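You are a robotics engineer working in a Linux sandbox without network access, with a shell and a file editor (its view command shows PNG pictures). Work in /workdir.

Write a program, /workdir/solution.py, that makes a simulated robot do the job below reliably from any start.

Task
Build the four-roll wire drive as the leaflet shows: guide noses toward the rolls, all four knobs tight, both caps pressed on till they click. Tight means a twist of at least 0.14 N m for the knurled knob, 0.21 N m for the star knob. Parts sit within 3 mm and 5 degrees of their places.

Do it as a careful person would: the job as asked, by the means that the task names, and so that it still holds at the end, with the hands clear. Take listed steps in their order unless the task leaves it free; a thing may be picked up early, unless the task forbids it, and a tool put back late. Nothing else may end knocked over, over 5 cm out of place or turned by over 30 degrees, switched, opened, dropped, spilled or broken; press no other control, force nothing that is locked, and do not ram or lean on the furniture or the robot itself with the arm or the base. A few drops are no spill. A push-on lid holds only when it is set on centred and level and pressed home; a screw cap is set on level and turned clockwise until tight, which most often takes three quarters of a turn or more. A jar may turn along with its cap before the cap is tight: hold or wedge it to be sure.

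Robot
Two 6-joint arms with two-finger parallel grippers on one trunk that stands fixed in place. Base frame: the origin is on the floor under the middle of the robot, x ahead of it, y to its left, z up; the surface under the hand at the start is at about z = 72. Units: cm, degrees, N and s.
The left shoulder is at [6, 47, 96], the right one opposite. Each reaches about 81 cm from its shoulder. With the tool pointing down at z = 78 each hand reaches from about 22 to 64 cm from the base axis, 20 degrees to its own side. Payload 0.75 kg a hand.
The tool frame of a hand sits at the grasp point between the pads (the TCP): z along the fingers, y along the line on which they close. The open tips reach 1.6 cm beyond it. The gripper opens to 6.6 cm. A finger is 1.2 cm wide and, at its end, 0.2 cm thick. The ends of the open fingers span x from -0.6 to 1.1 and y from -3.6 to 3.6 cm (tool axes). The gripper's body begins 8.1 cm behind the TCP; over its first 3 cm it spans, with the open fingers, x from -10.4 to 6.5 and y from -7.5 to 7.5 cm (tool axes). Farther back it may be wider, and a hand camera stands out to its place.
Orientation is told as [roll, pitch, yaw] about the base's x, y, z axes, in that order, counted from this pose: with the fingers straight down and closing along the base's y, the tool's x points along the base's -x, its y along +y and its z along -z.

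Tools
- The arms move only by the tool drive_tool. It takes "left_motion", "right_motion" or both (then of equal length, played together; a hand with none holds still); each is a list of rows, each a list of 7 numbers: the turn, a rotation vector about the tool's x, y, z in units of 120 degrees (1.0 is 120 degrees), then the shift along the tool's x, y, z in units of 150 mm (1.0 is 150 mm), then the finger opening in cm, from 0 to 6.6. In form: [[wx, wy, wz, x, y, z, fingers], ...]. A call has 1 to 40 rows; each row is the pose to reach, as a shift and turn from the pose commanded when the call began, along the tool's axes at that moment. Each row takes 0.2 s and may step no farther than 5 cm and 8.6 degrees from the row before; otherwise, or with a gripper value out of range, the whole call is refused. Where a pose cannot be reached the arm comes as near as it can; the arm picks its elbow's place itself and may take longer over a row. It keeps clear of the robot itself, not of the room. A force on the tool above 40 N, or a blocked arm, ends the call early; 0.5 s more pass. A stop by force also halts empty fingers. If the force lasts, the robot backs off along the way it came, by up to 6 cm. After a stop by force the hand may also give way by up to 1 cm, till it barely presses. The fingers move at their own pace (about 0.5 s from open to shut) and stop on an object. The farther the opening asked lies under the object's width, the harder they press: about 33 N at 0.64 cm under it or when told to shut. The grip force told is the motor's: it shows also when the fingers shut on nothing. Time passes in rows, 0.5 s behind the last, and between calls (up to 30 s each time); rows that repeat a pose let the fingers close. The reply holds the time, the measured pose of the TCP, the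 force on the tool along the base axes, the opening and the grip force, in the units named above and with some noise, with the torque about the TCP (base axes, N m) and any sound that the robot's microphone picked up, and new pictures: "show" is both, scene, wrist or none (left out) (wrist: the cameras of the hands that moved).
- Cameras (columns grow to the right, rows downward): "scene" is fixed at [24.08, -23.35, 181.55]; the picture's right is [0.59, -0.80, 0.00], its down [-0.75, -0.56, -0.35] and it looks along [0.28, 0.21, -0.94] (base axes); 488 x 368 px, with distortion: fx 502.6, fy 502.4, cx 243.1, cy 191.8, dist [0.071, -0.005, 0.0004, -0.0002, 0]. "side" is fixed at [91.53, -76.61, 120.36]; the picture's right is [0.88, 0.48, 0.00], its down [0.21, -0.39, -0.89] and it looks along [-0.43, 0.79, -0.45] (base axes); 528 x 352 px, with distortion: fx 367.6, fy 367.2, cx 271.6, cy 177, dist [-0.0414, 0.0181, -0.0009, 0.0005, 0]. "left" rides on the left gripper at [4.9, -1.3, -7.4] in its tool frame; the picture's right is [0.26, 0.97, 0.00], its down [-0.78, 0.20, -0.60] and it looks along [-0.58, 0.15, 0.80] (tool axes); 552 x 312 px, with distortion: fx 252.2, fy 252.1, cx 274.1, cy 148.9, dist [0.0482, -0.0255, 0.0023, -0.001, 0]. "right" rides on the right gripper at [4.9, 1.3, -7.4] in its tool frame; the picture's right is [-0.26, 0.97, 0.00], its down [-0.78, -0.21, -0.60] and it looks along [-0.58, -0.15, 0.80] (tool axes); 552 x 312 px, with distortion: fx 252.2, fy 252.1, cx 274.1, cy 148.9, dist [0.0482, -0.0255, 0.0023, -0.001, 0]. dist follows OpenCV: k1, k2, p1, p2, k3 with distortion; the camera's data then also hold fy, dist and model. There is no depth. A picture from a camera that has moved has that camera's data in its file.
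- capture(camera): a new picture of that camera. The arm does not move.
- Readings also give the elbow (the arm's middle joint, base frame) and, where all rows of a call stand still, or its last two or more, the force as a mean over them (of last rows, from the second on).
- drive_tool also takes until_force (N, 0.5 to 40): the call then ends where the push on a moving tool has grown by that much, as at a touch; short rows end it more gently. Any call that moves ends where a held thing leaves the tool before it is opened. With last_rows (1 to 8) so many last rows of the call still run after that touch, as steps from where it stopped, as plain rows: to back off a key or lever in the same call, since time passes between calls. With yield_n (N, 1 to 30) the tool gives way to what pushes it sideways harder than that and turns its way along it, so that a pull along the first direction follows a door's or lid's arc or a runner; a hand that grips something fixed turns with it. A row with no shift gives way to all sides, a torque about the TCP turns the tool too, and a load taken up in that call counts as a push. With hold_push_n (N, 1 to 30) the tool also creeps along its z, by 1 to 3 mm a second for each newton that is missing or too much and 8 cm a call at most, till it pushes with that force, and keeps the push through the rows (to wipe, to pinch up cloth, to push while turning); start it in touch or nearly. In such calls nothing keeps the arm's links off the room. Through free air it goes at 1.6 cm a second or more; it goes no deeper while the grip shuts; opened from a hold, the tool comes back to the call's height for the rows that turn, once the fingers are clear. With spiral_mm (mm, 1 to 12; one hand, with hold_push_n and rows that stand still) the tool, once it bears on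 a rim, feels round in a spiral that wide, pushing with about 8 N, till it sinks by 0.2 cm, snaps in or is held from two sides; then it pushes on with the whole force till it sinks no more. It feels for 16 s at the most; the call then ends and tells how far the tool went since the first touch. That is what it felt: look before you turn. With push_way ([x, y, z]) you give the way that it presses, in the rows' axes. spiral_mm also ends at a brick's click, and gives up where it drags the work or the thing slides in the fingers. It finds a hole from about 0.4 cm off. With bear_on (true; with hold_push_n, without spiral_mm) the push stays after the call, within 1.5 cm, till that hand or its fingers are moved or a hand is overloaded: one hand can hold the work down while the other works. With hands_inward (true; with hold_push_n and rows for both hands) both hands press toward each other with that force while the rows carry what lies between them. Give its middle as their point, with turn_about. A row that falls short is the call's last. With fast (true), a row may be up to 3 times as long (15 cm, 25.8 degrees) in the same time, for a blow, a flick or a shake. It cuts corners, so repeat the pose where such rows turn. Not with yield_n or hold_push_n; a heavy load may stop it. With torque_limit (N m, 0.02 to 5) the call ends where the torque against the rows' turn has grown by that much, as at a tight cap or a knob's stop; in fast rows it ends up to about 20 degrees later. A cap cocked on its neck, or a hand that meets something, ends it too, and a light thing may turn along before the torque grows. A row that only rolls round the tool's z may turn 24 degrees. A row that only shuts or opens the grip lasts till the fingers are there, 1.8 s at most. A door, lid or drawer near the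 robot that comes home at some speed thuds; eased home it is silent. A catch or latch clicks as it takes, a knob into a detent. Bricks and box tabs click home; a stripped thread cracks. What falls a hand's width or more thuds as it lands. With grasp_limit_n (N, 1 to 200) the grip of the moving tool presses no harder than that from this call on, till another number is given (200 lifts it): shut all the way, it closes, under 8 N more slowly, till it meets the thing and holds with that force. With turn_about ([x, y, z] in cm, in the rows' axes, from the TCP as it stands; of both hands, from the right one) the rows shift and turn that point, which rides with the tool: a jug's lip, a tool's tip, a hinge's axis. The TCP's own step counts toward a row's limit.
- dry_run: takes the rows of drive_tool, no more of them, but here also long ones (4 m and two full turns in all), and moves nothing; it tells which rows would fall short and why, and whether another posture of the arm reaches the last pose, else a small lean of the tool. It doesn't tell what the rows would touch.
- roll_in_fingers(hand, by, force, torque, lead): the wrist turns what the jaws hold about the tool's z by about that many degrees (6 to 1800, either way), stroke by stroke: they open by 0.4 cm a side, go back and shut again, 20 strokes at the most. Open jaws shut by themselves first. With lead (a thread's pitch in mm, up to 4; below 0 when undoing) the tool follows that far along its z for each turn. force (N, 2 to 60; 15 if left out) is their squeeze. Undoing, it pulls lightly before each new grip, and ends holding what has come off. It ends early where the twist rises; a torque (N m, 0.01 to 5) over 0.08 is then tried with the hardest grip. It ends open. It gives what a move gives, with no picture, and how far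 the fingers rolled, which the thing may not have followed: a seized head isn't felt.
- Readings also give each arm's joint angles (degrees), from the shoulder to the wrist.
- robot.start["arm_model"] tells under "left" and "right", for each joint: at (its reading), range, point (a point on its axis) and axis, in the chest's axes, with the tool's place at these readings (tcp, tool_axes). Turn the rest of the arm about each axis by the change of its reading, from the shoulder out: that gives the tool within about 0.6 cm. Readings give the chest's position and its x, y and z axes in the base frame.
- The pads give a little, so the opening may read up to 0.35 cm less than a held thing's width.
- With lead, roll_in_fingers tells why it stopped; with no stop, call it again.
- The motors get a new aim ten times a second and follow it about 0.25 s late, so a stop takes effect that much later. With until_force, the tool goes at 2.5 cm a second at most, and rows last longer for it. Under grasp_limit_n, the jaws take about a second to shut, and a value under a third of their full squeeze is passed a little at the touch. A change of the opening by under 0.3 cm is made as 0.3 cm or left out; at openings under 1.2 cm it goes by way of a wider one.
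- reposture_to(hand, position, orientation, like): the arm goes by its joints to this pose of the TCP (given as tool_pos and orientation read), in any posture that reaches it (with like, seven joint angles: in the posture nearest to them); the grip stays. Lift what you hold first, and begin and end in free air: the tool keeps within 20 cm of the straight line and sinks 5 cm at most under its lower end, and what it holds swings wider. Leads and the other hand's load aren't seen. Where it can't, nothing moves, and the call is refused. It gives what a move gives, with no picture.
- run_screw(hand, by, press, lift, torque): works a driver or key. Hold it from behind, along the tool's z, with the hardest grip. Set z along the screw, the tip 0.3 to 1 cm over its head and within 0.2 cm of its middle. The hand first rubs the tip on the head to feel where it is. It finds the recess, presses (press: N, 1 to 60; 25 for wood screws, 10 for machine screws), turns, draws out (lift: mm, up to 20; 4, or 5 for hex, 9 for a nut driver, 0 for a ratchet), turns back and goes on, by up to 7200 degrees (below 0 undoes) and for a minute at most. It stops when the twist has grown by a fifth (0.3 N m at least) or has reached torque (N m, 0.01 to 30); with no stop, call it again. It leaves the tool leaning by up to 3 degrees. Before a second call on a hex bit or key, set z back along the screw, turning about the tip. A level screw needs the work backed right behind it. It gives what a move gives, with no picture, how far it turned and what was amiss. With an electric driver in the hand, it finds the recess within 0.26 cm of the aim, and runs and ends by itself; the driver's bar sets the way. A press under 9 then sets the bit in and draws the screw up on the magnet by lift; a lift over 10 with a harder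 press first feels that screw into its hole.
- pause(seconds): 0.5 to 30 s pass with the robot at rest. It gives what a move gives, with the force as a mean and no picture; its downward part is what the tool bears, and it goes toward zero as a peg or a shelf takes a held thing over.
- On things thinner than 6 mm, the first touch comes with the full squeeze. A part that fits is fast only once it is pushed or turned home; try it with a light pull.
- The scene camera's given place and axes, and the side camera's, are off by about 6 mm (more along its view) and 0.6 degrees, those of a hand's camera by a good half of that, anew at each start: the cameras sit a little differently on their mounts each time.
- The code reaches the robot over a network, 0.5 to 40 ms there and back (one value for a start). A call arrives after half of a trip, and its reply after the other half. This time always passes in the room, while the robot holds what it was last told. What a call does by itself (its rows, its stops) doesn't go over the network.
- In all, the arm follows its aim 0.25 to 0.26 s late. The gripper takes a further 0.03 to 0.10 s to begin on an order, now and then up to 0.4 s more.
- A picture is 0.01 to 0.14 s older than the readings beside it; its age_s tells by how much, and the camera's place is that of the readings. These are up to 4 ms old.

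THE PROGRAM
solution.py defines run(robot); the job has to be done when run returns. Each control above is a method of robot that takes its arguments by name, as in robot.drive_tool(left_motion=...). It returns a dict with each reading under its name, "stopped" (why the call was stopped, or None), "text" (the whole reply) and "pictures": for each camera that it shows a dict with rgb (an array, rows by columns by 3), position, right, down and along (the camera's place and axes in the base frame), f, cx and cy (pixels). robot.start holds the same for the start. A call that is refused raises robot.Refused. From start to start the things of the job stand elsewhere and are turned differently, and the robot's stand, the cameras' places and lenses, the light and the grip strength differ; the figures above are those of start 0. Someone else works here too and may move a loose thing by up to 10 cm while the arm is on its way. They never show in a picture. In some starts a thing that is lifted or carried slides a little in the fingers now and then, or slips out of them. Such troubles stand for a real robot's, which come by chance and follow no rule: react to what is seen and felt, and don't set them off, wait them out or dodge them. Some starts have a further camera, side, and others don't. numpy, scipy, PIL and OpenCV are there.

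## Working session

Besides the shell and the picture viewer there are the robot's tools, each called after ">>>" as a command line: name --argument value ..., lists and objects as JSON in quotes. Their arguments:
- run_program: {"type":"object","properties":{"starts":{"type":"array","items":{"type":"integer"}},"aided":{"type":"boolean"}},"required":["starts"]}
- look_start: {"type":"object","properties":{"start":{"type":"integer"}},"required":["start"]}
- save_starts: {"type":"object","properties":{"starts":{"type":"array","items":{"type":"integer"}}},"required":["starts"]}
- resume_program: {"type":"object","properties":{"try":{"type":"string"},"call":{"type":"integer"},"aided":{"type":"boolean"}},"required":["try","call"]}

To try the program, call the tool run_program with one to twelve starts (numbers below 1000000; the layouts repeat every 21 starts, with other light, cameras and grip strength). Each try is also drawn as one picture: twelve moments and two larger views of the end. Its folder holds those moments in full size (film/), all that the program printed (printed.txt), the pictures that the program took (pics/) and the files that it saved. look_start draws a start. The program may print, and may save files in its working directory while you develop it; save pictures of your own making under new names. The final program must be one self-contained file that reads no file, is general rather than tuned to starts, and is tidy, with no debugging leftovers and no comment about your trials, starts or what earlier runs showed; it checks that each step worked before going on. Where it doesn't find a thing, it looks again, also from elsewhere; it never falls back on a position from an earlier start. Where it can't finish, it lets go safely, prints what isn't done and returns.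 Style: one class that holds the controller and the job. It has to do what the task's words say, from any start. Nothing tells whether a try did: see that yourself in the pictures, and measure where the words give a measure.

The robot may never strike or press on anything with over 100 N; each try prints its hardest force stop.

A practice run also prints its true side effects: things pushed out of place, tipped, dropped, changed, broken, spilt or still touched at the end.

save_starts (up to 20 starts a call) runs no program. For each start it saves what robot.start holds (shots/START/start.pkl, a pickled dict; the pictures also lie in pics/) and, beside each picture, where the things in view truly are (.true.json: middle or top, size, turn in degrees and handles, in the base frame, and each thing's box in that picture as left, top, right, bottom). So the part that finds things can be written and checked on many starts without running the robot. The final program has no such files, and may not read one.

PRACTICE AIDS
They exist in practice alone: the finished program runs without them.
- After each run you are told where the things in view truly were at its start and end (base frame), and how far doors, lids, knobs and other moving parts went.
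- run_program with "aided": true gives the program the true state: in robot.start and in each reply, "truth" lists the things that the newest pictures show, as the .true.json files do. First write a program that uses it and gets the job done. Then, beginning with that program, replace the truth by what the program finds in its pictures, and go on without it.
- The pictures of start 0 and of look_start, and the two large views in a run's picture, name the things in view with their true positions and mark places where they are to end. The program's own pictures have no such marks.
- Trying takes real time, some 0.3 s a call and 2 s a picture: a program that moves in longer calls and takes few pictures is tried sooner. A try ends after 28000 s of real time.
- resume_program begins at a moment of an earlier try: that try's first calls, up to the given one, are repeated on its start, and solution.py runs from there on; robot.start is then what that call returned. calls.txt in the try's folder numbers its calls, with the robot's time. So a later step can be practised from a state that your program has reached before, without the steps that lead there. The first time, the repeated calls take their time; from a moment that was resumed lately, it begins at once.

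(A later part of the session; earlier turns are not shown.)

View /workdir/tmp/a.png

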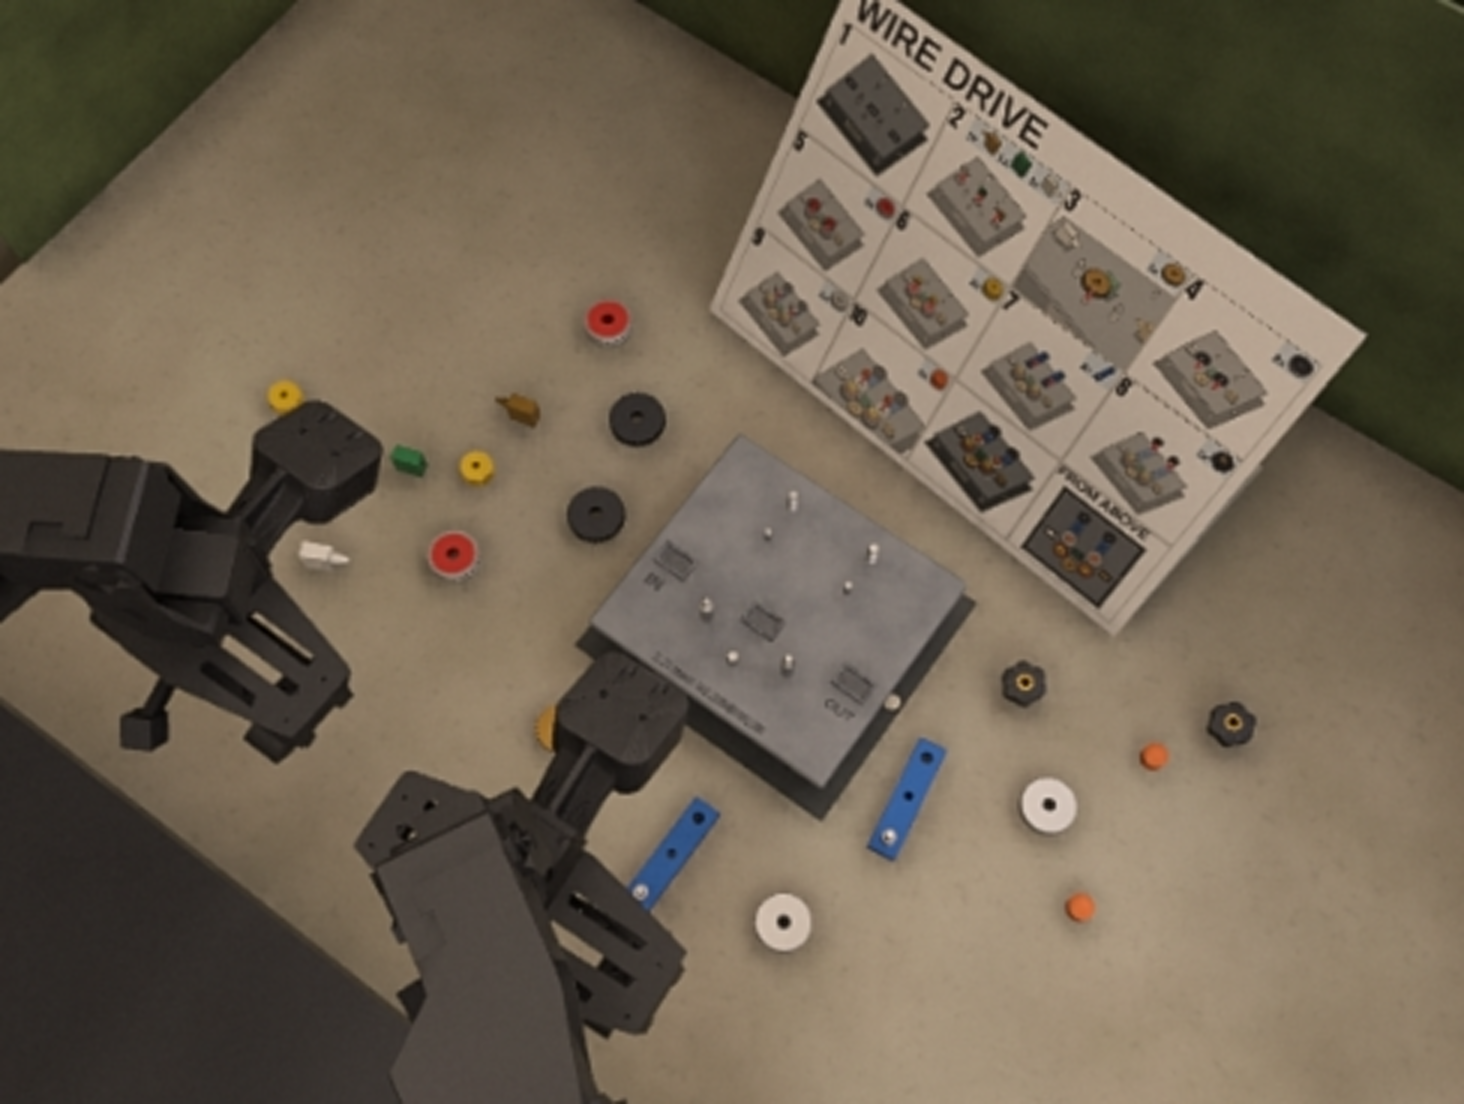

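View /workdir/tmp/b.png

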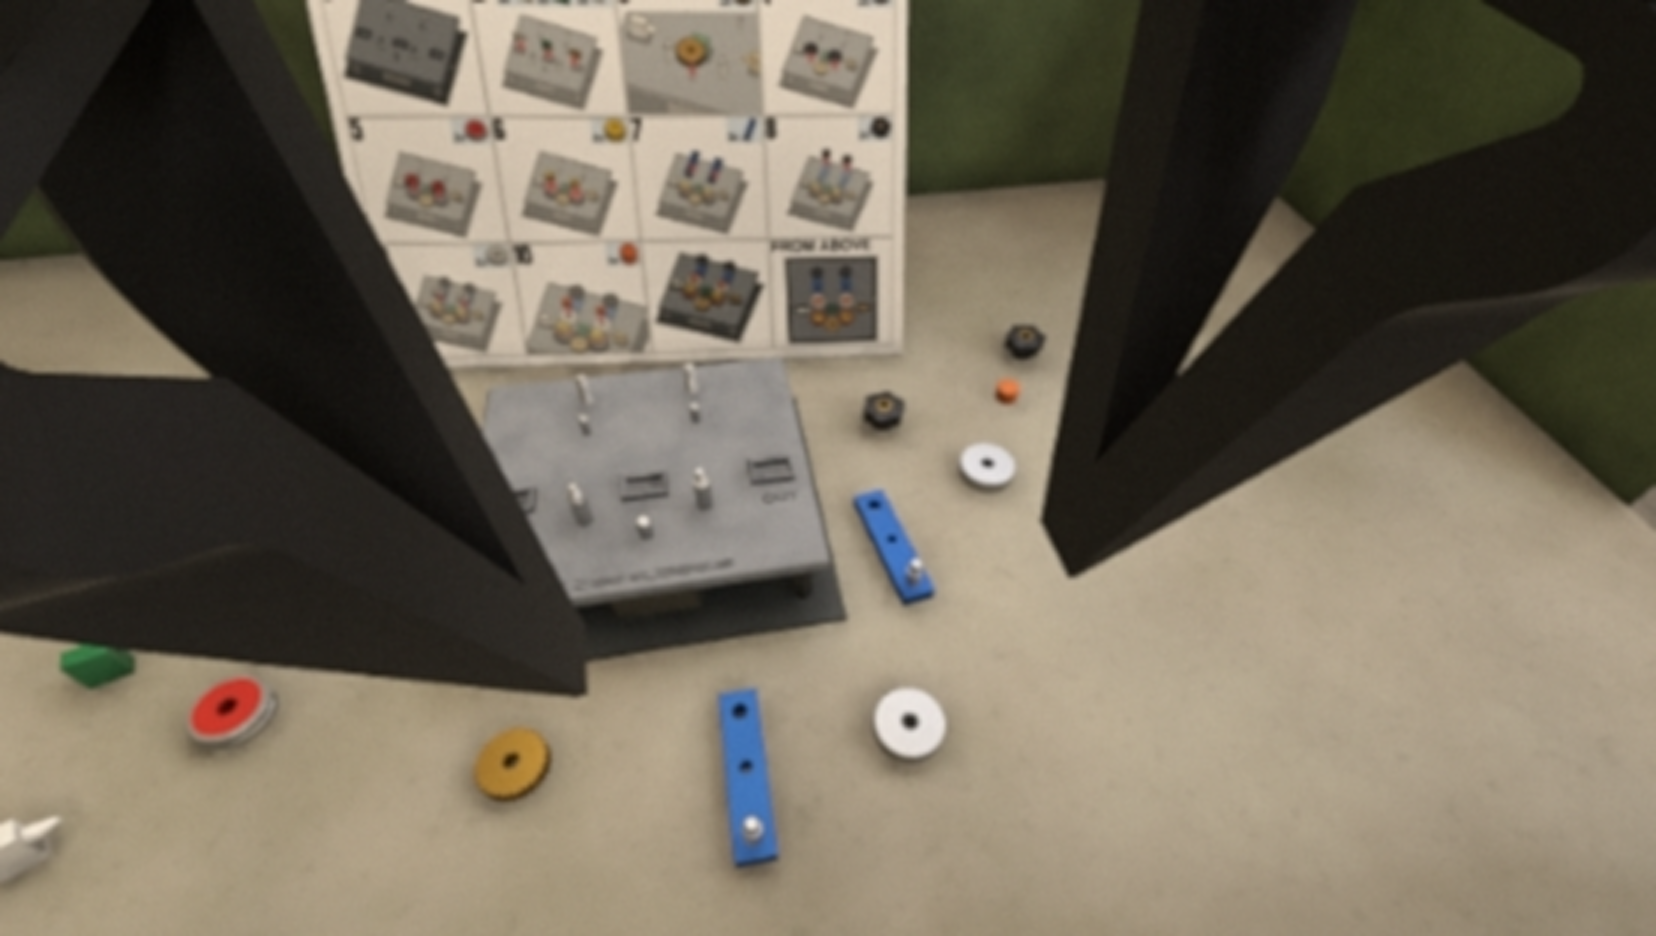

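View /workdir/tmp/m0.png

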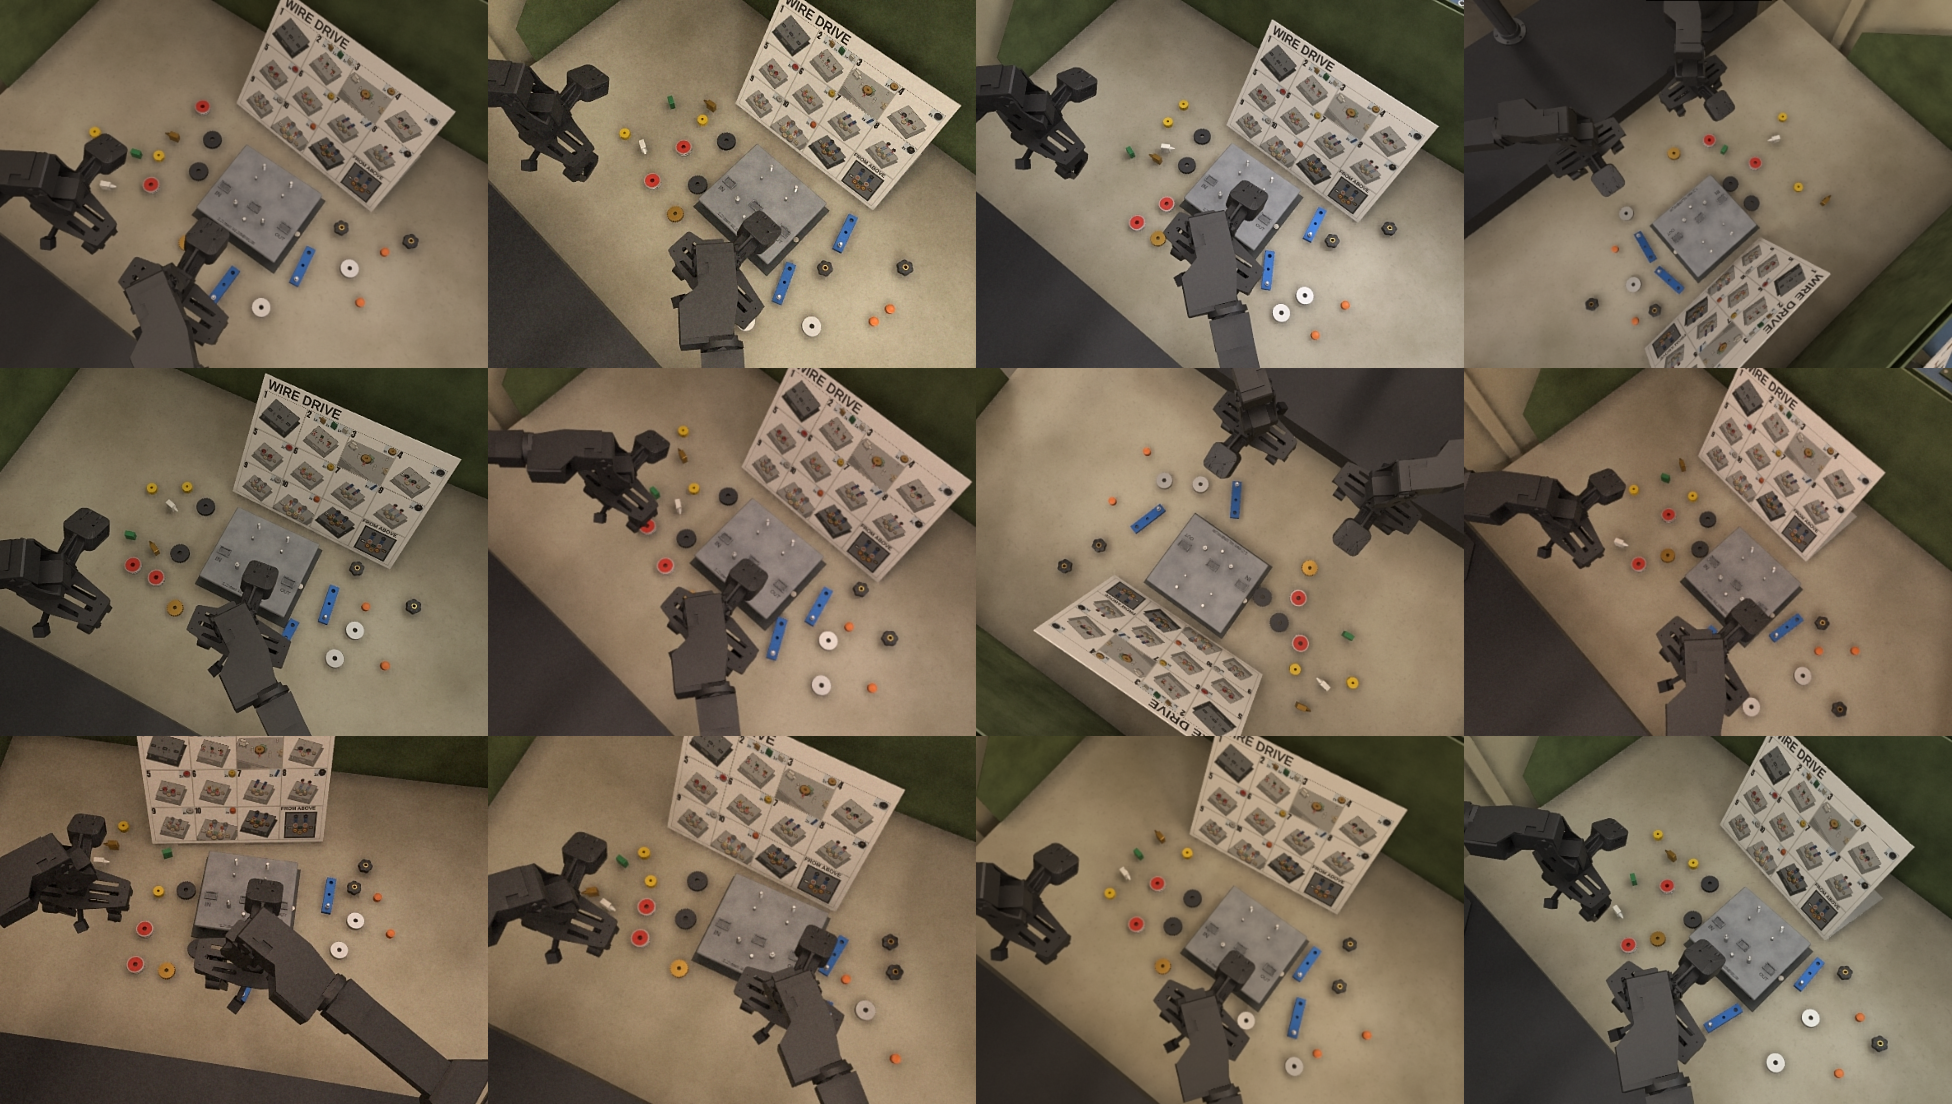

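View /workdir/tmp/m1.png

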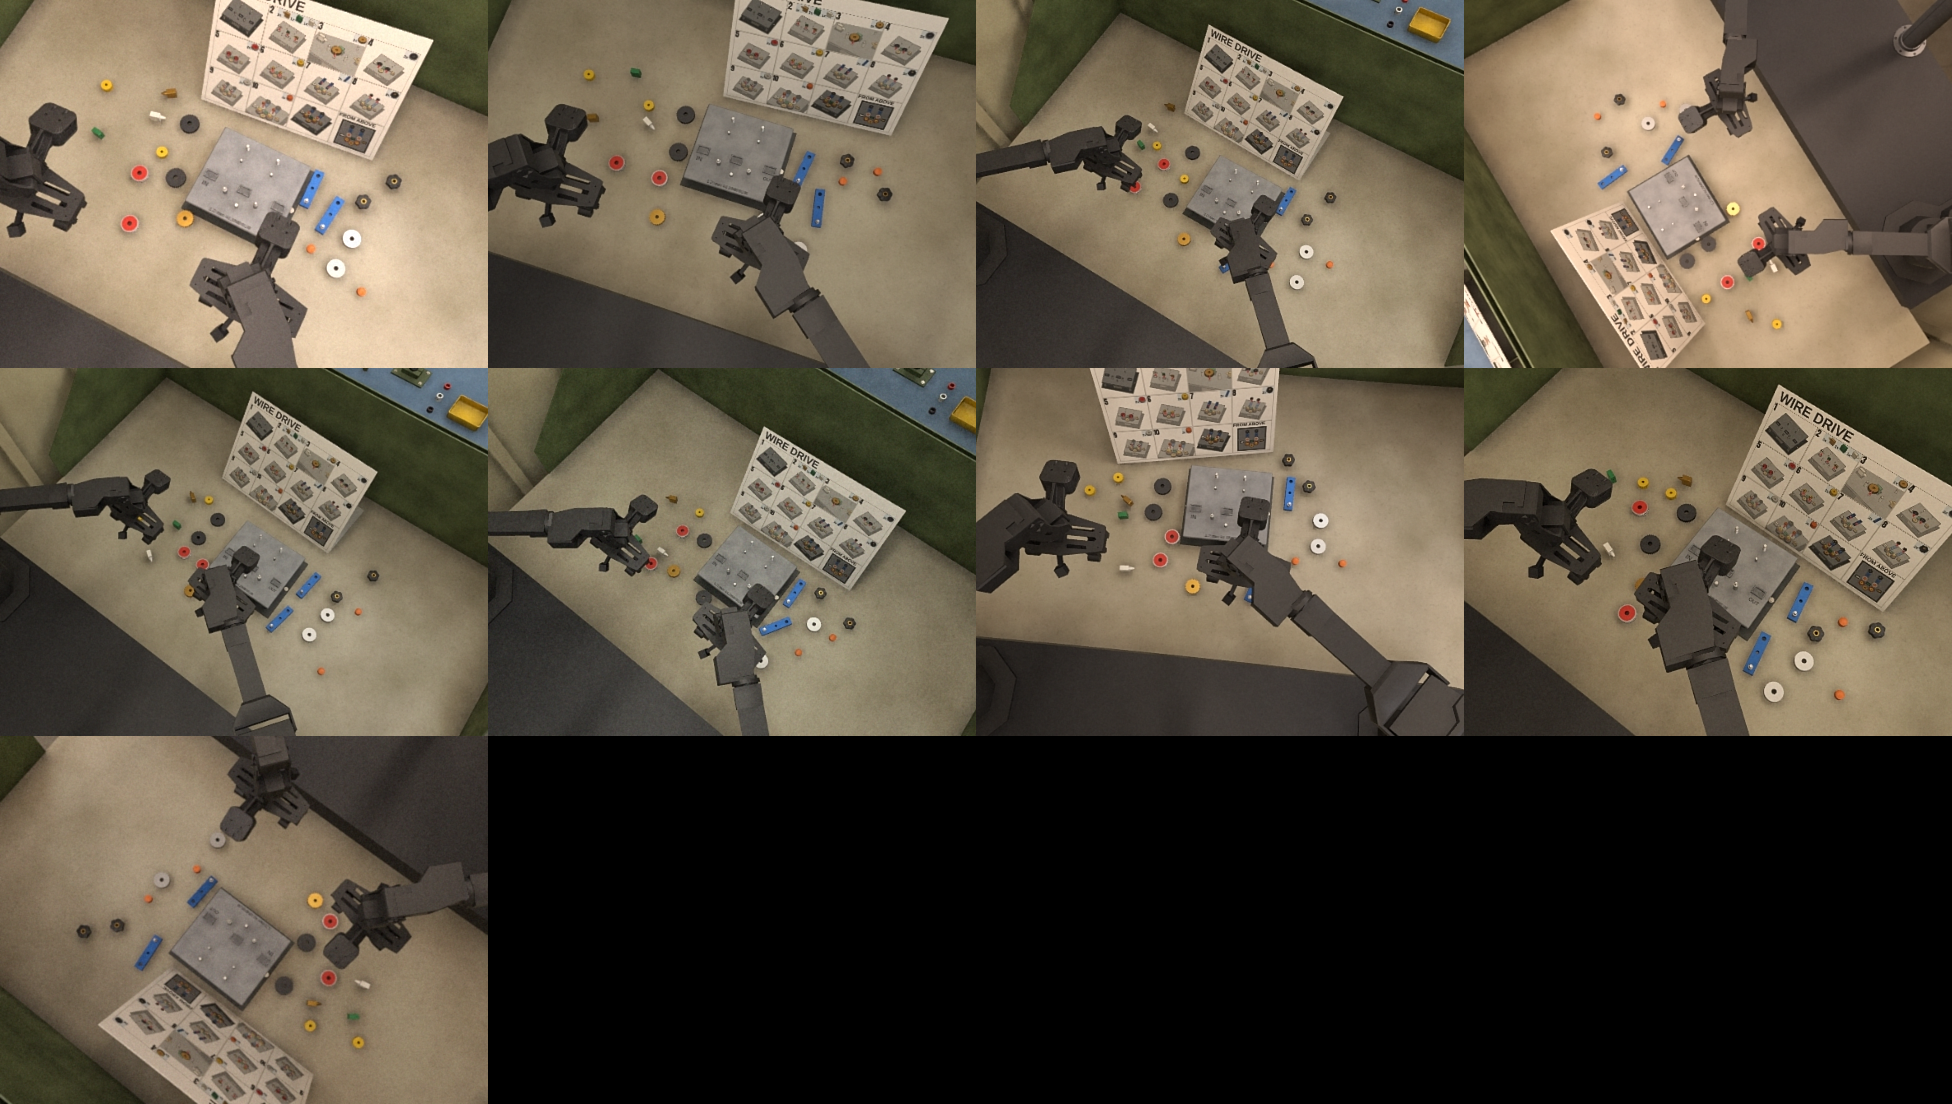

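```bash
cd /workdir; python3 -c "
import json,glob,collections,pickle
import numpy as np
allr=collections.defaultdict(list)
for s in range(40):
    T={}
    for f in glob.glob(f'shots/{s}/pics/*.true.json'):
        for t in json.load(open(f))['things']:
            T[(t['name'],tuple(t.get('centre',t.get('top',[0,0,0]))))]=t
    d=pickle.load(open(f'shots/{s}/start.pkl','rb'))
    print(s,len(T),list(d['pictures']),d['left_tool_pos'],d['right_tool_pos'],d['pictures']['scene']['position'],d['pictures']['scene']['f'],d['pictures']['left']['f'],d['pictures']['left']['rgb'].shape, d['arm_model']['left']['point'][1], d['chest position'])
    for (n,c),t in T.items(): allr[n].append(list(c)+[t['yaw']])
    if s==0: print(T)
for n,v in allr.items():
    v=np.array(v); print(n,len(v),v.min(0),v.max(0))
"
```

```text
0 16 ['scene', 'right', 'left', 'side'] [27.34, 9.73, 106.02] [26.63, -11.21, 106.76] [ 24.08 -23.35 181.55] 502.6 252.2 (312, 552, 3) [6.0, 47.0, 0.0] [0.0, -0.01, 95.99]
{('motor pinion', (39.8, 3.7, 72.5)): {'name': 'motor pinion', 'centre': [39.8, 3.7, 72.5], 'size': [3.5, 3.5, 1.0], 'yaw': -59.0, 'tilt': 0, 'foot_top_z': [72.0, 73.0], 'box': [199, 73, 223, 97]}, ('inlet wire guide', (39.7, 26.4, 73.3)): {'name': 'inlet wire guide', 'centre': [39.7, 26.4, 73.3], 'size': [3.5, 1.2, 2.6], 'yaw': -64.0, 'tilt': 0, 'foot_top_z': [72.0, 74.6], 'box': [329, 109, 351, 123]}, ('middle wire guide', (49.6, 26.6, 73.3)): {'name': 'middle wire guide', 'centre': [49.6, 26.6, 73.3], 'size': [2.2, 1.2, 2.6], 'yaw': -71.0, 'tilt': 0, 'foot_top_z': [72.0, 74.6], 'box': [313, 154, 327, 167]}, ('outlet wire guide', (58.3, 22.8, 73.3)): {'name': 'outlet wire guide', 'centre': [58.3, 22.8, 73.3], 'size': [3.5, 1.2, 2.6], 'yaw': -75.0, 'tilt': 0, 'foot_top_z': [72.0, 74.6], 'box': [281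, 182, 298, 194]}, ('drive gear', (54.9, 12.2, 72.5)): {'name': 'drive gear', 'centre': [54.9, 12.2, 72.5], 'size': [4.3, 4.3, 1.0], 'yaw': -112.0, 'tilt': 0, 'foot_top_z': [72.0, 73.0], 'box': [233, 155, 255, 175]}, ('drive roll', (45.6, 18.9, 72.6)): {'name': 'drive roll', 'centre': [45.6, 18.9, 72.6], 'size': [4.0, 4.0, 1.2], 'yaw': -103.0, 'tilt': 0, 'foot_top_z': [72.0, 73.2], 'box': [278, 124, 300, 144]}, ('pressure arm', (37.0, -8.6, 73.5)): {'name': 'pressure arm', 'centre': [37.0, -8.6, 73.5], 'size': [2.2, 9.1, 3.0], 'yaw': -90.0, 'tilt': 0, 'foot_top_z': [72.0, 75.0], 'box': [119, 13, 140, 79]}, ('pressure roll', (37.9, -18.0, 72.6)): {'name': 'pressure roll', 'centre': [37.9, -18.0, 72.6], 'size': [4.0, 4.0, 1.2], 'yaw': -85.0, 'tilt': 0, 'foot_top_z': [72.0, 73.2], 'box': [42, 22, 79, 53]}, ('drive gear', (63.5, 14.6, 72.5)): {'name': 'drive gear', 'centre': [63.5, 14.6, 72.5], 'size': [4.3, 4.3, 1.0], 'yaw': -85.0, 'tilt': 0, 'foot_top_z': [72.0, 73.0], 'box': [237, 187, 258, 205]}, ('drive roll', (69.0, 21.9, 72.6)): {'name': 'drive roll', 'centre': [69.0, 21.9, 72.6], 'size': [4.0, 4.0, 1.2], 'yaw': -77.0, 'tilt': 0, 'foot_top_z': [72.0, 73.2], 'box': [264, 210, 281, 225]}, ('pressure arm', (50.6, -20.1, 73.5)): {'name': 'pressure arm', 'centre': [50.6, -20.1, 73.5], 'size': [2.2, 9.1, 3.0], 'yaw': -81.0, 'tilt': 0, 'foot_top_z': [72.0, 75.0], 'box': [42, 84, 61, 87]}, ('pressure roll', (56.1, -28.7, 72.6)): {'name': 'pressure roll', 'centre': [56.1, -28.7, 72.6], 'size': [4.0, 4.0, 1.2], 'yaw': -97.0, 'tilt': 0, 'foot_top_z': [72.0, 73.2]}, ('knurled knob', (52.4, 22.1, 72.7)): {'name': 'knurled knob', 'centre': [52.4, 22.1, 72.7], 'size': [2.6, 2.6, 1.4], 'yaw': -87.0, 'tilt': 0, 'foot_top_z': [72.0, 73.4], 'box': [288, 158, 300, 172]}, ('star knob', (62.7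, -22.3, 73.0)): {'name': 'star knob', 'centre': [62.7, -22.3, 73.0], 'size': [3.2, 3.2, 2.0], 'yaw': -113.0, 'tilt': 0, 'foot_top_z': [72.0, 74.0]}, ('axle cap', (51.3, -34.3, 72.7)): {'name': 'axle cap', 'centre': [51.3, -34.3, 72.7], 'size': [1.8, 1.8, 1.4], 'yaw': -69.0, 'tilt': 0, 'foot_top_z': [72.0, 73.4]}, ('knurled knob', (48.2, 38.4, 72.7)): {'name': 'knurled knob', 'centre': [48.2, 38.4, 72.7], 'size': [2.6, 2.6, 1.4], 'yaw': -73.0, 'tilt': 0, 'foot_top_z': [72.0, 73.4]}}
1 16 ['scene', 'right', 'left', 'side'] [31.13, 16.93, 105.28] [32.22, -14.53, 100.57] [ 25.34 -25.78 177.46] 484.6 252.2 (312, 552, 3) [6.0, 47.0, 0.0] [-0.0, 0.01, 95.98]
2 16 ['scene', 'right', 'left', 'side'] [30.93, 17.27, 108.62] [32.14, -14.74, 106.37] [ 19.62 -26.65 179.5 ] 461.5 252.2 (312, 552, 3) [6.0, 47.0, 0.0] [0.01, 0.0, 96.0]
3 16 ['scene', 'right', 'left', 'side'] [36.51, 20.35, 98.67] [34.77, -5.33, 101.45] [ 70.19  -5.86 177.93] 378.1 252.2 (312, 552, 3) [6.0, 47.0, 0.0] [0.01, 0.0, 95.99]
4 16 ['scene', 'right', 'left', 'side'] [26.17, 12.56, 108.69] [33.19, -11.88, 100.05] [ 22.63 -18.6  179.47] 487.0 252.2 (312, 552, 3) [6.0, 47.0, 0.0] [0.01, -0.01, 96.0]
5 16 ['scene', 'right', 'left', 'side'] [39.17, 14.16, 96.49] [32.55, -13.62, 100.14] [ 24.13 -26.52 179.82] 502.6 252.2 (312, 552, 3) [6.0, 47.0, 0.0] [0.01, 0.01, 95.98]
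6 16 ['scene', 'right', 'left', 'side'] [32.46, 14.08, 99.8] [33.82, -10.06, 99.49] [ 64.13   4.61 185.45] 476.1 252.2 (312, 552, 3) [6.0, 47.0, 0.0] [-0.0, -0.0, 95.98]
7 16 ['scene', 'right', 'left', 'side'] [31.53, 16.16, 103.65] [31.85, -15.31, 105.68] [ 28.   -21.2  176.65] 432.7 252.2 (312, 552, 3) [6.0, 47.0, 0.0] [-0.01, 0.01, 96.0]
8 16 ['scene', 'right', 'left', 'side'] [37.14, 19.2, 101.62] [27.46, -8.98, 107.11] [  9.29 -10.8  176.36] 484.5 252.2 (312, 552, 3) [6.0, 47.0, 0.0] [0.0, 0.0, 95.98]
9 16 ['scene', 'right', 'left', 'side'] [36.9, 19.59, 101.31] [39.28, -13.7, 96.43] [ 26.94 -10.41 176.24] 502.6 252.2 (312, 552, 3) [6.0, 47.0, 0.0] [-0.01, -0.0, 96.0]
10 16 ['scene', 'right', 'left', 'side'] [30.15, 18.66, 108.35] [34.02, -8.95, 99.83] [ 31.73 -14.93 178.49] 457.7 252.2 (312, 552, 3) [6.0, 47.0, 0.0] [-0.01, 0.0, 96.01]
11 16 ['scene', 'right', 'left', 'side'] [31.77, 15.6, 101.96] [26.48, -11.72, 106.65] [ 21.62 -26.96 175.32] 461.4 252.2 (312, 552, 3) [6.0, 47.0, 0.0] [0.01, 0.01, 96.0]
12 16 ['scene', 'right', 'left', 'side'] [31.33, 16.47, 107.84] [31.62, -15.76, 105.55] [ 28.26 -16.7  180.74] 502.6 252.2 (312, 552, 3) [6.0, 47.0, 0.0] [0.0, -0.02, 96.0]
13 16 ['scene', 'right', 'left', 'side'] [31.3, 16.63, 106.5] [32.01, -14.9, 100.38] [ 24.51 -14.1  183.31] 482.3 252.2 (312, 552, 3) [6.0, 47.0, 0.0] [-0.0, -0.01, 95.99]
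14 16 ['scene', 'right', 'left', 'side'] [37.53, 18.39, 100.63] [38.08, -16.93, 96.51] [ 10.4  -26.7  212.38] 502.6 252.2 (312, 552, 3) [6.0, 47.0, 0.0] [-0.01, -0.01, 96.0]
15 16 ['scene', 'right', 'left', 'side'] [39.65, 26.2, 99.25] [34.69, -5.72, 101.96] [ 53.69  15.77 217.89] 502.6 252.2 (312, 552, 3) [6.0, 47.0, 0.0] [0.0, -0.01, 96.0]
16 16 ['scene', 'right', 'left', 'side'] [37.52, 18.38, 100.71] [33.49, -11.05, 101.97] [  7.9  -35.13 210.79] 502.6 252.2 (312, 552, 3) [6.0, 47.0, 0.0] [0.01, -0.0, 96.02]
17 16 ['scene', 'right', 'left', 'side'] [32.59, 13.83, 104.59] [31.33, -16.56, 106.37] [ 14.71 -29.34 209.85] 502.6 252.2 (312, 552, 3) [6.0, 47.0, 0.0] [0.02, 0.0, 96.01]
18 16 ['scene', 'right', 'left', 'side'] [35.99, 21.28, 104.71] [34.14, -8.46, 101.32] [ 24.24  -5.51 176.55] 405.7 252.2 (312, 552, 3) [6.0, 47.0, 0.0] [0.01, -0.02, 96.01]
19 16 ['scene', 'right', 'left', 'side'] [32.71, 13.53, 100.1] [33.99, -9.34, 100.21] [ 20.24 -23.63 176.25] 502.6 252.2 (312, 552, 3) [6.0, 47.0, 0.0] [-0.01, 0.02, 96.01]
20 16 ['scene', 'right', 'left', 'side'] [39.23, 14.19, 96.48] [32.59, -13.45, 99.33] [ 63.15   4.14 186.11] 462.9 252.2 (312, 552, 3) [6.0, 47.0, 0.0] [-0.01, 0.0, 96.0]
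21 16 ['scene', 'right', 'left', 'side'] [33.31, 11.99, 102.3] [33.71, -10.28, 103.82] [ 57.09  -0.72 186.09] 424.1 252.2 (312, 552, 3) [6.0, 47.0, 0.0] [0.0, -0.01, 96.0]
22 16 ['scene', 'right', 'left', 'side'] [30.9, 17.41, 106.26] [32.95, -12.72, 100.67] [ 23.03 -26.39 176.75] 491.9 252.2 (312, 552, 3) [6.0, 47.0, 0.0] [0.01, 0.0, 95.99]
23 16 ['scene', 'right', 'left', 'side'] [39.52, 21.34, 99.4] [38.67, -15.45, 96.51] [ 20.15 -23.41 180.34] 485.0 252.2 (312, 552, 3) [6.0, 47.0, 0.0] [0.01, -0.0, 96.02]
24 16 ['scene', 'right', 'left', 'side'] [38.16, 28.1, 99.15] [34.17, -8.44, 96.41] [ 17.2  -18.03 176.82] 477.0 252.2 (312, 552, 3) [6.0, 47.0, 0.0] [-0.01, -0.01, 96.0]
25 16 ['scene', 'right', 'left', 'side'] [32.28, 14.45, 99.84] [33.91, -9.61, 101.26] [ 24.48 -15.78 180.21] 459.4 252.2 (312, 552, 3) [6.0, 47.0, 0.0] [0.01, 0.02, 95.99]
26 16 ['scene', 'right', 'left', 'side'] [32.36, 14.27, 101.15] [37.14, -18.95, 99.0] [ 25.48 -18.57 181.79] 502.6 252.2 (312, 552, 3) [6.0, 47.0, 0.0] [0.01, -0.0, 96.0]
27 16 ['scene', 'right', 'left', 'side'] [41.2, 25.69, 102.25] [39.8, -12.25, 96.42] [ 19.5  -21.63 180.52] 486.3 252.2 (312, 552, 3) [6.0, 47.0, 0.0] [0.02, -0.0, 95.99]
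28 16 ['scene', 'right', 'left', 'side'] [40.23, 18.99, 96.52] [26.14, -12.36, 107.03] [ 24.3   -0.86 177.59] 502.6 252.2 (312, 552, 3) [6.0, 47.0, 0.0] [-0.01, 0.01, 96.01]
29 16 ['scene', 'right', 'left', 'side'] [32.35, 14.27, 100.36] [37.69, -17.84, 99.14] [ 40.53 -11.14 182.68] 449.8 252.2 (312, 552, 3) [6.0, 47.0, 0.0] [-0.01, -0.01, 96.01]
30 16 ['scene', 'right', 'left', 'side'] [26.02, 12.8, 107.05] [37.79, -17.6, 99.77] [ 58.31   6.03 176.73] 489.9 252.2 (312, 552, 3) [6.0, 47.0, 0.0] [0.01, -0.0, 95.99]
31 16 ['scene', 'right', 'left', 'side'] [31.68, 15.75, 102.48] [34.08, -8.9, 103.76] [ 14.05 -18.33 173.23] 476.7 252.2 (312, 552, 3) [6.0, 47.0, 0.0] [0.01, -0.01, 96.0]
32 16 ['scene', 'right', 'left', 'side'] [32.82, 13.12, 101.03] [31.68, -15.8, 106.46] [ 62.57  -1.3  180.63] 439.1 252.2 (312, 552, 3) [6.0, 47.0, 0.0] [0.01, -0.0, 95.99]
33 16 ['scene', 'right', 'left', 'side'] [36.51, 20.33, 101.39] [32.25, -14.37, 103.6] [ 29.99 -12.57 181.78] 502.6 252.2 (312, 552, 3) [6.0, 47.0, 0.0] [0.0, -0.0, 95.99]
34 16 ['scene', 'right', 'left', 'side'] [32.27, 14.56, 103.2] [37.78, -17.56, 99.23] [ 11.18 -19.4  178.86] 502.6 252.2 (312, 552, 3) [6.0, 47.0, 0.0] [-0.01, -0.0, 96.0]
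35 16 ['scene', 'right', 'left', 'side'] [31.09, 17.03, 104.87] [32.5, -13.76, 102.8] [ 16.88 -20.53 178.37] 502.6 252.2 (312, 552, 3) [6.0, 47.0, 0.0] [-0.01, 0.01, 96.01]
36 16 ['scene', 'right', 'left', 'side'] [35.73, 21.71, 102.95] [34.51, -6.62, 96.41] [ 71.74   0.6  179.01] 443.3 252.2 (312, 552, 3) [6.0, 47.0, 0.0] [-0.0, -0.01, 96.0]
37 16 ['scene', 'right', 'left', 'side'] [32.9, 12.94, 98.55] [32.54, -13.72, 104.92] [ 25.73 -12.59 183.4 ] 472.7 252.2 (312, 552, 3) [6.0, 47.0, 0.0] [-0.01, -0.01, 96.01]
38 16 ['scene', 'right', 'left', 'side'] [26.58, 11.55, 108.07] [33.45, -11.31, 101.38] [ 24.83 -14.64 178.63] 497.7 252.2 (312, 552, 3) [6.0, 47.0, 0.0] [0.0, -0.01, 95.98]
39 16 ['scene', 'right', 'left', 'side'] [37.95, 17.41, 99.43] [33.07, -12.2, 101.47] [ 14.34 -19.26 172.01] 417.0 252.2 (312, 552, 3) [6.0, 47.0, 0.0] [0.02, 0.01, 96.0]
motor pinion 40 [  33.6    0.8   72.5 -126. ] [ 48.   14.3  72.5 -55. ]
inlet wire guide 40 [  37.6   18.    73.3 -125. ] [ 64.1  37.9  73.3 -59. ]
middle wire guide 40 [  42.7   16.5   73.3 -118. ] [ 69.1  32.9  73.3 -53. ]
outlet wire guide 40 [  48.8   17.8   73.3 -124. ] [ 73.4  42.5  73.3 -55. ]
drive gear 80 [  42.7    1.1   72.5 -126. ] [ 64.2  20.2  72.5 -64. ]
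drive roll 80 [  35.3    7.9   72.6 -125. ] [ 69.   31.1  72.6 -56. ]
pressure arm 80 [  36.7  -26.    73.5 -120. ] [ 69.3  -7.7  73.5 -59. ]
pressure roll 80 [  35.5  -31.9   72.6 -121. ] [ 56.3  -8.6  72.6 -63. ]
knurled knob 80 [  46.4   12.1   72.7 -123. ] [ 71.4  48.1  72.7 -52. ]
star knob 40 [  54.9  -29.8   73.  -117. ] [ 71.5 -18.4  73.  -64. ]
axle cap 40 [  40.1  -39.9   72.7 -125. ] [ 62.9 -22.4  72.7 -60. ]
```

>>> look_start --start 12

```text
time: 0.0
left_tool_pos: [31.33, 16.47, 107.84]
left_orientation: [0.8, 0.8, -0.1]
left_force: [0.3, -0.2, 0.0]
left_torque: [-0.02, 0.06, -0.02]
left_width: 6.6
left_finger_force: 0.0
left_joint angles: [50.3, 8.3, 0.0, 76.0, 0.1, 96.9, 50.1]
left_elbow: [12.5, 39.1, 124.81]
right_tool_pos: [31.62, -15.76, 105.55]
right_orientation: [-1.0, 0.7, 0.3]
right_force: [0.2, -0.2, 0.1]
right_torque: [0.02, 0.02, 0.0]
right_width: 6.6
right_finger_force: 0.0
right_joint angles: [50.7, 9.6, 0.0, 78.7, -0.1, 93.0, 50.3]
right_elbow: [12.92, -38.58, 124.59]
chest position: [0.0, -0.02, 96.0]
chest axes: [[1.0, 0.0004, 0.0], [-0.0004, 1.0, 0.0], [0.0, 0.0, 1.0]]
pictures: runs/003_start12/pics/000_scene.png, runs/003_start12/pics/000_right.png, runs/003_start12/pics/000_left.png, runs/003_start12/pics/000_side.png
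```

```bash
cd /workdir; python3 -c "
import cv2,numpy as np
im=cv2.imread('runs/003_start12/pics/000_right.png')
a=cv2.resize(im[::-1,::-1],None,fx=2.5,fy=2.5,interpolation=cv2.INTER_CUBIC)
im=cv2.imread('shots/12/pics/000_side.png')
b=cv2.resize(im,None,fx=2.5,fy=2.5,interpolation=cv2.INTER_CUBIC)
cv2.imwrite('tmp/a.png',b)
im=cv2.imread('shots/12/pics/000_scene.png')
cv2.imwrite('tmp/b.png',cv2.resize(im[0:260,170:450],None,fx=5,fy=5,interpolation=cv2.INTER_CUBIC))
"; ls runs/*
```

```text
pics
```

View /workdir/tmp/a.png

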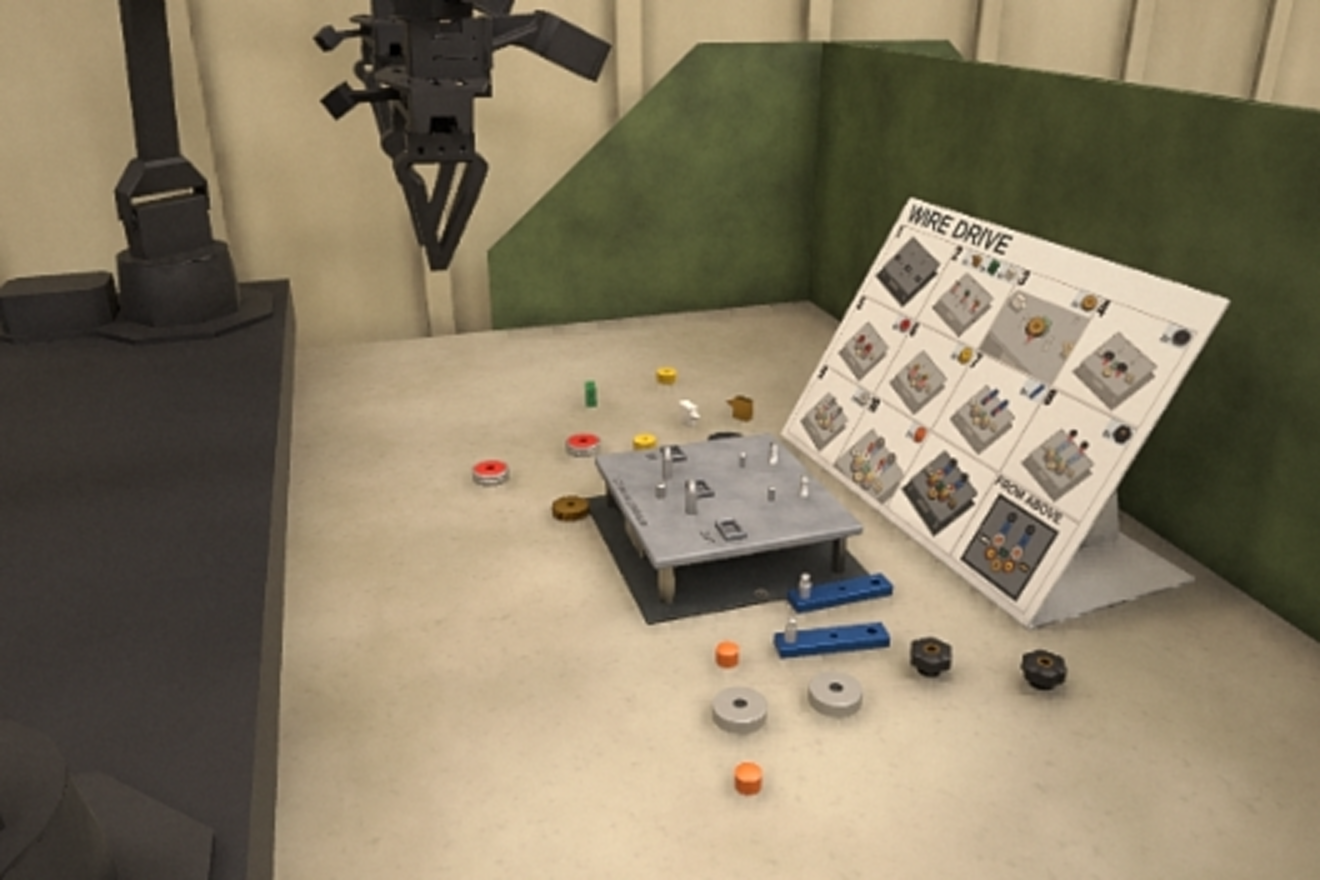

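View /workdir/tmp/b.png

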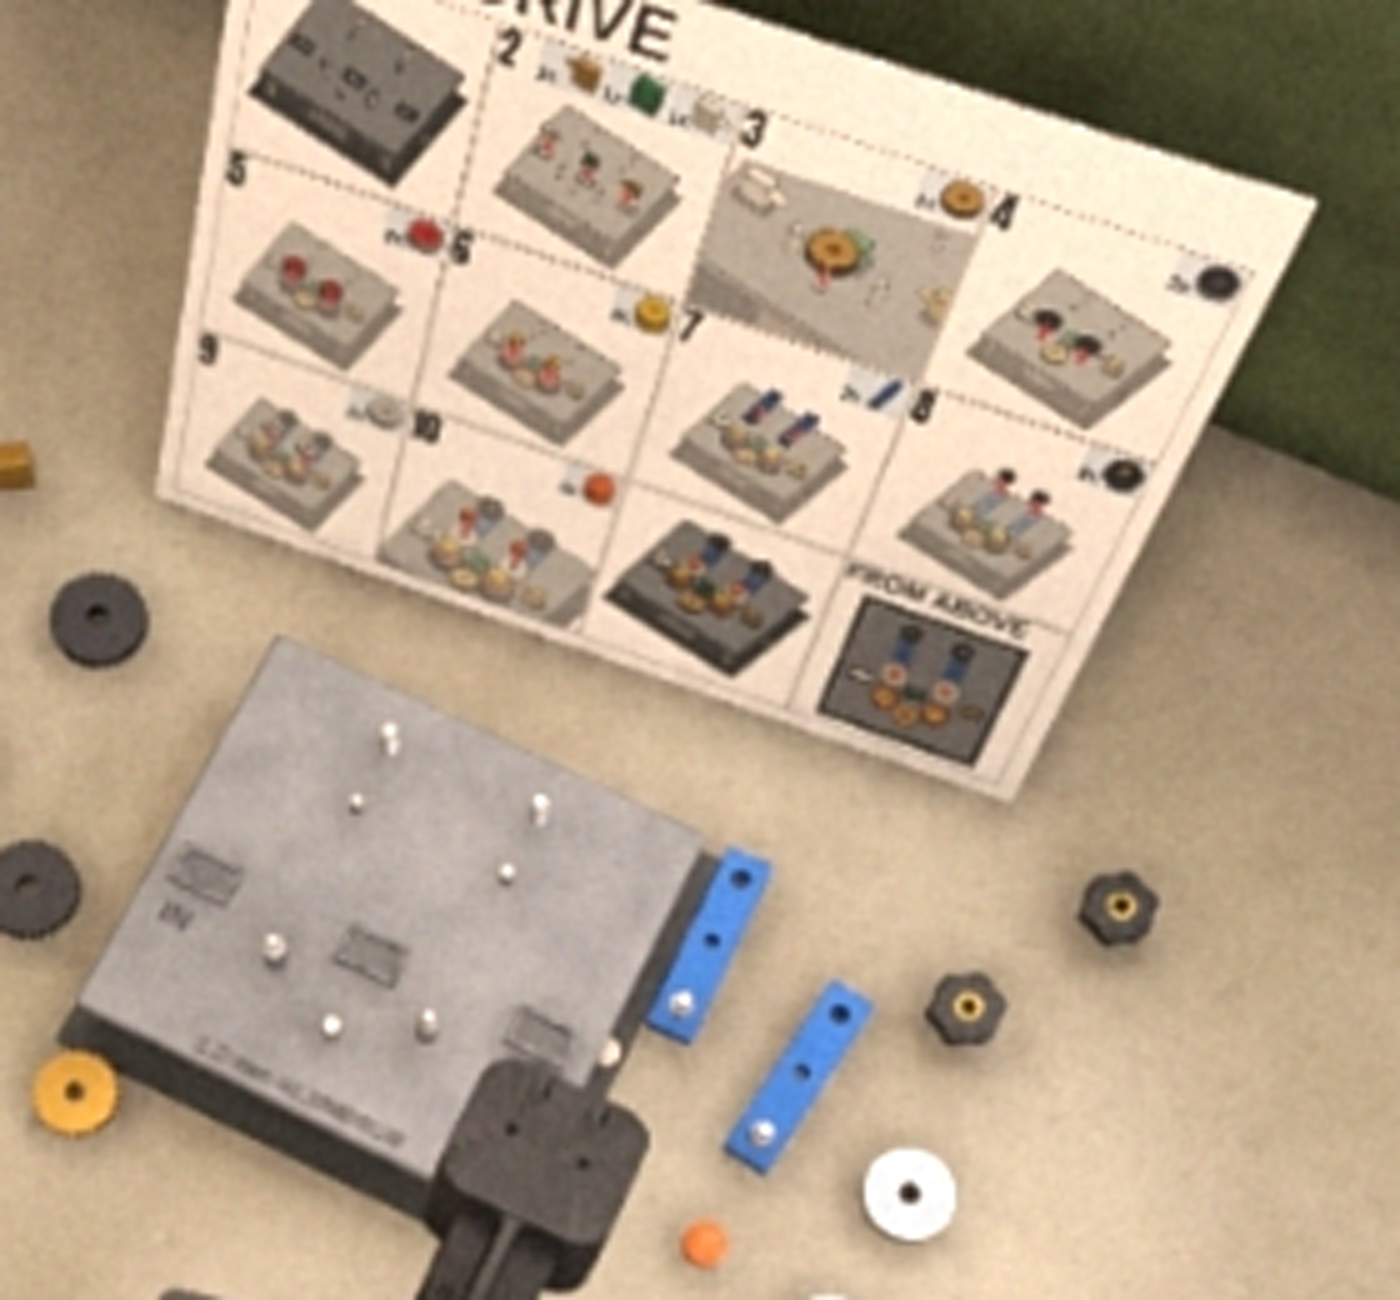

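```bash
cd /workdir; cat > lib0.py <<'E'
import pickle, numpy as np, cv2
def load(s): return pickle.load(open(f'/workdir/shots/{s}/start.pkl','rb'))
def K(p): return np.array([[p['f'],0,p['cx']],[0,p['fy'],p['cy']],[0,0,1.]])
def Rc(p): return np.array([p['right'],p['down'],p['along']],float)
def ray(p,uv):
    uv=np.array(uv,float).reshape(-1,1,2)
    n=cv2.undistortPoints(uv,K(p),np.array(p['dist'],float)).reshape(-1,2)
    return np.c_[n,np.ones(len(n))]@Rc(p)
def onz(p,uv,z):
    d=ray(p,uv); o=np.array(p['position']); return o+d*((z-o[2])/d[:,2])[:,None]
def proj(p,X):
    X=(np.array(X,float).reshape(-1,3)-p['position'])@Rc(p).T
    return cv2.projectPoints(X,np.zeros(3),np.zeros(3),K(p),np.array(p['dist'],float))[0].reshape(-1,2)
def tri(ps,uvs):
    A=np.zeros((3,3));b=np.zeros(3)
    for p,uv in zip(ps,uvs):
        d=ray(p,uv)[0];d/=np.linalg.norm(d);M=np.eye(3)-np.outer(d,d);A+=M;b+=M@p['position']
    return np.linalg.solve(A,b)
def ortho(p,z,x0,x1,y0,y1,s):
    xs=np.arange(x1,x0,-1/s);ys=np.arange(y1,y0,-1/s)
    Y,X=np.meshgrid(ys,xs);uv=proj(p,np.c_[X.ravel(),Y.ravel(),np.full(X.size,z)]).reshape(*X.shape,2).astype(np.float32)
    return cv2.remap(p['rgb'],uv[...,0],uv[...,1],cv2.INTER_CUBIC)
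E
python3 -c "
from lib0 import *
d=load(12);P=d['pictures']
sc=lambda u,v:(170+(u+.5)/5-.5,(v+.5)/5-.5)
sd=lambda u,v:((u+.5)/2.5-.5,(v+.5)/2.5-.5)
for a,b in [((278,636),(768,434)),((700,830),(862,524)),((78,1003),(596,457)),((390,735),(773,444)),((540,803),(805,478)),((356,802),(742,454)),((507,872),(771,488)),((273,945),(667,449)),((428,1017),(691,482)),((331,1024),(660,486))]:
    print(tri([P['scene'],P['side']],[sc(*a),sd(*b)]).round(1))
L=[]
for s in range(24):
    o=ortho(load(s)['pictures']['scene'],76,30,80,-30,30,5).copy()
    for x in range(30,80,10): cv2.line(o,(0,(80-x)*5),(300,(80-x)*5),(0,255,0),1)
    cv2.line(o,(150,0),(150,250),(0,255,0),1)
    for sy in (47,-47): cv2.circle(o,(int((30-sy)*5),(80-6)*5),300,(255,0,0),1)
    cv2.putText(o,str(s),(5,20),0,.7,(255,255,255),2)
    L.append(o[...,::-1])
cv2.imwrite('tmp/a.png',np.vstack([np.hstack(L[r*6:r*6+6]) for r in range(4)]))
"
```

```text
[64.9  6.3 76.9]
[ 65.2 -14.2  77. ]
[46.3  6.2 76.9]
[62.4 -0.6 79.1]
[62.6 -7.7 78.8]
[59.2 -0.5 78.5]
[59.3 -7.7 78.3]
[51.6 -0.5 80.1]
[51.7 -7.7 80. ]
[49.9 -4.  78.1]
```

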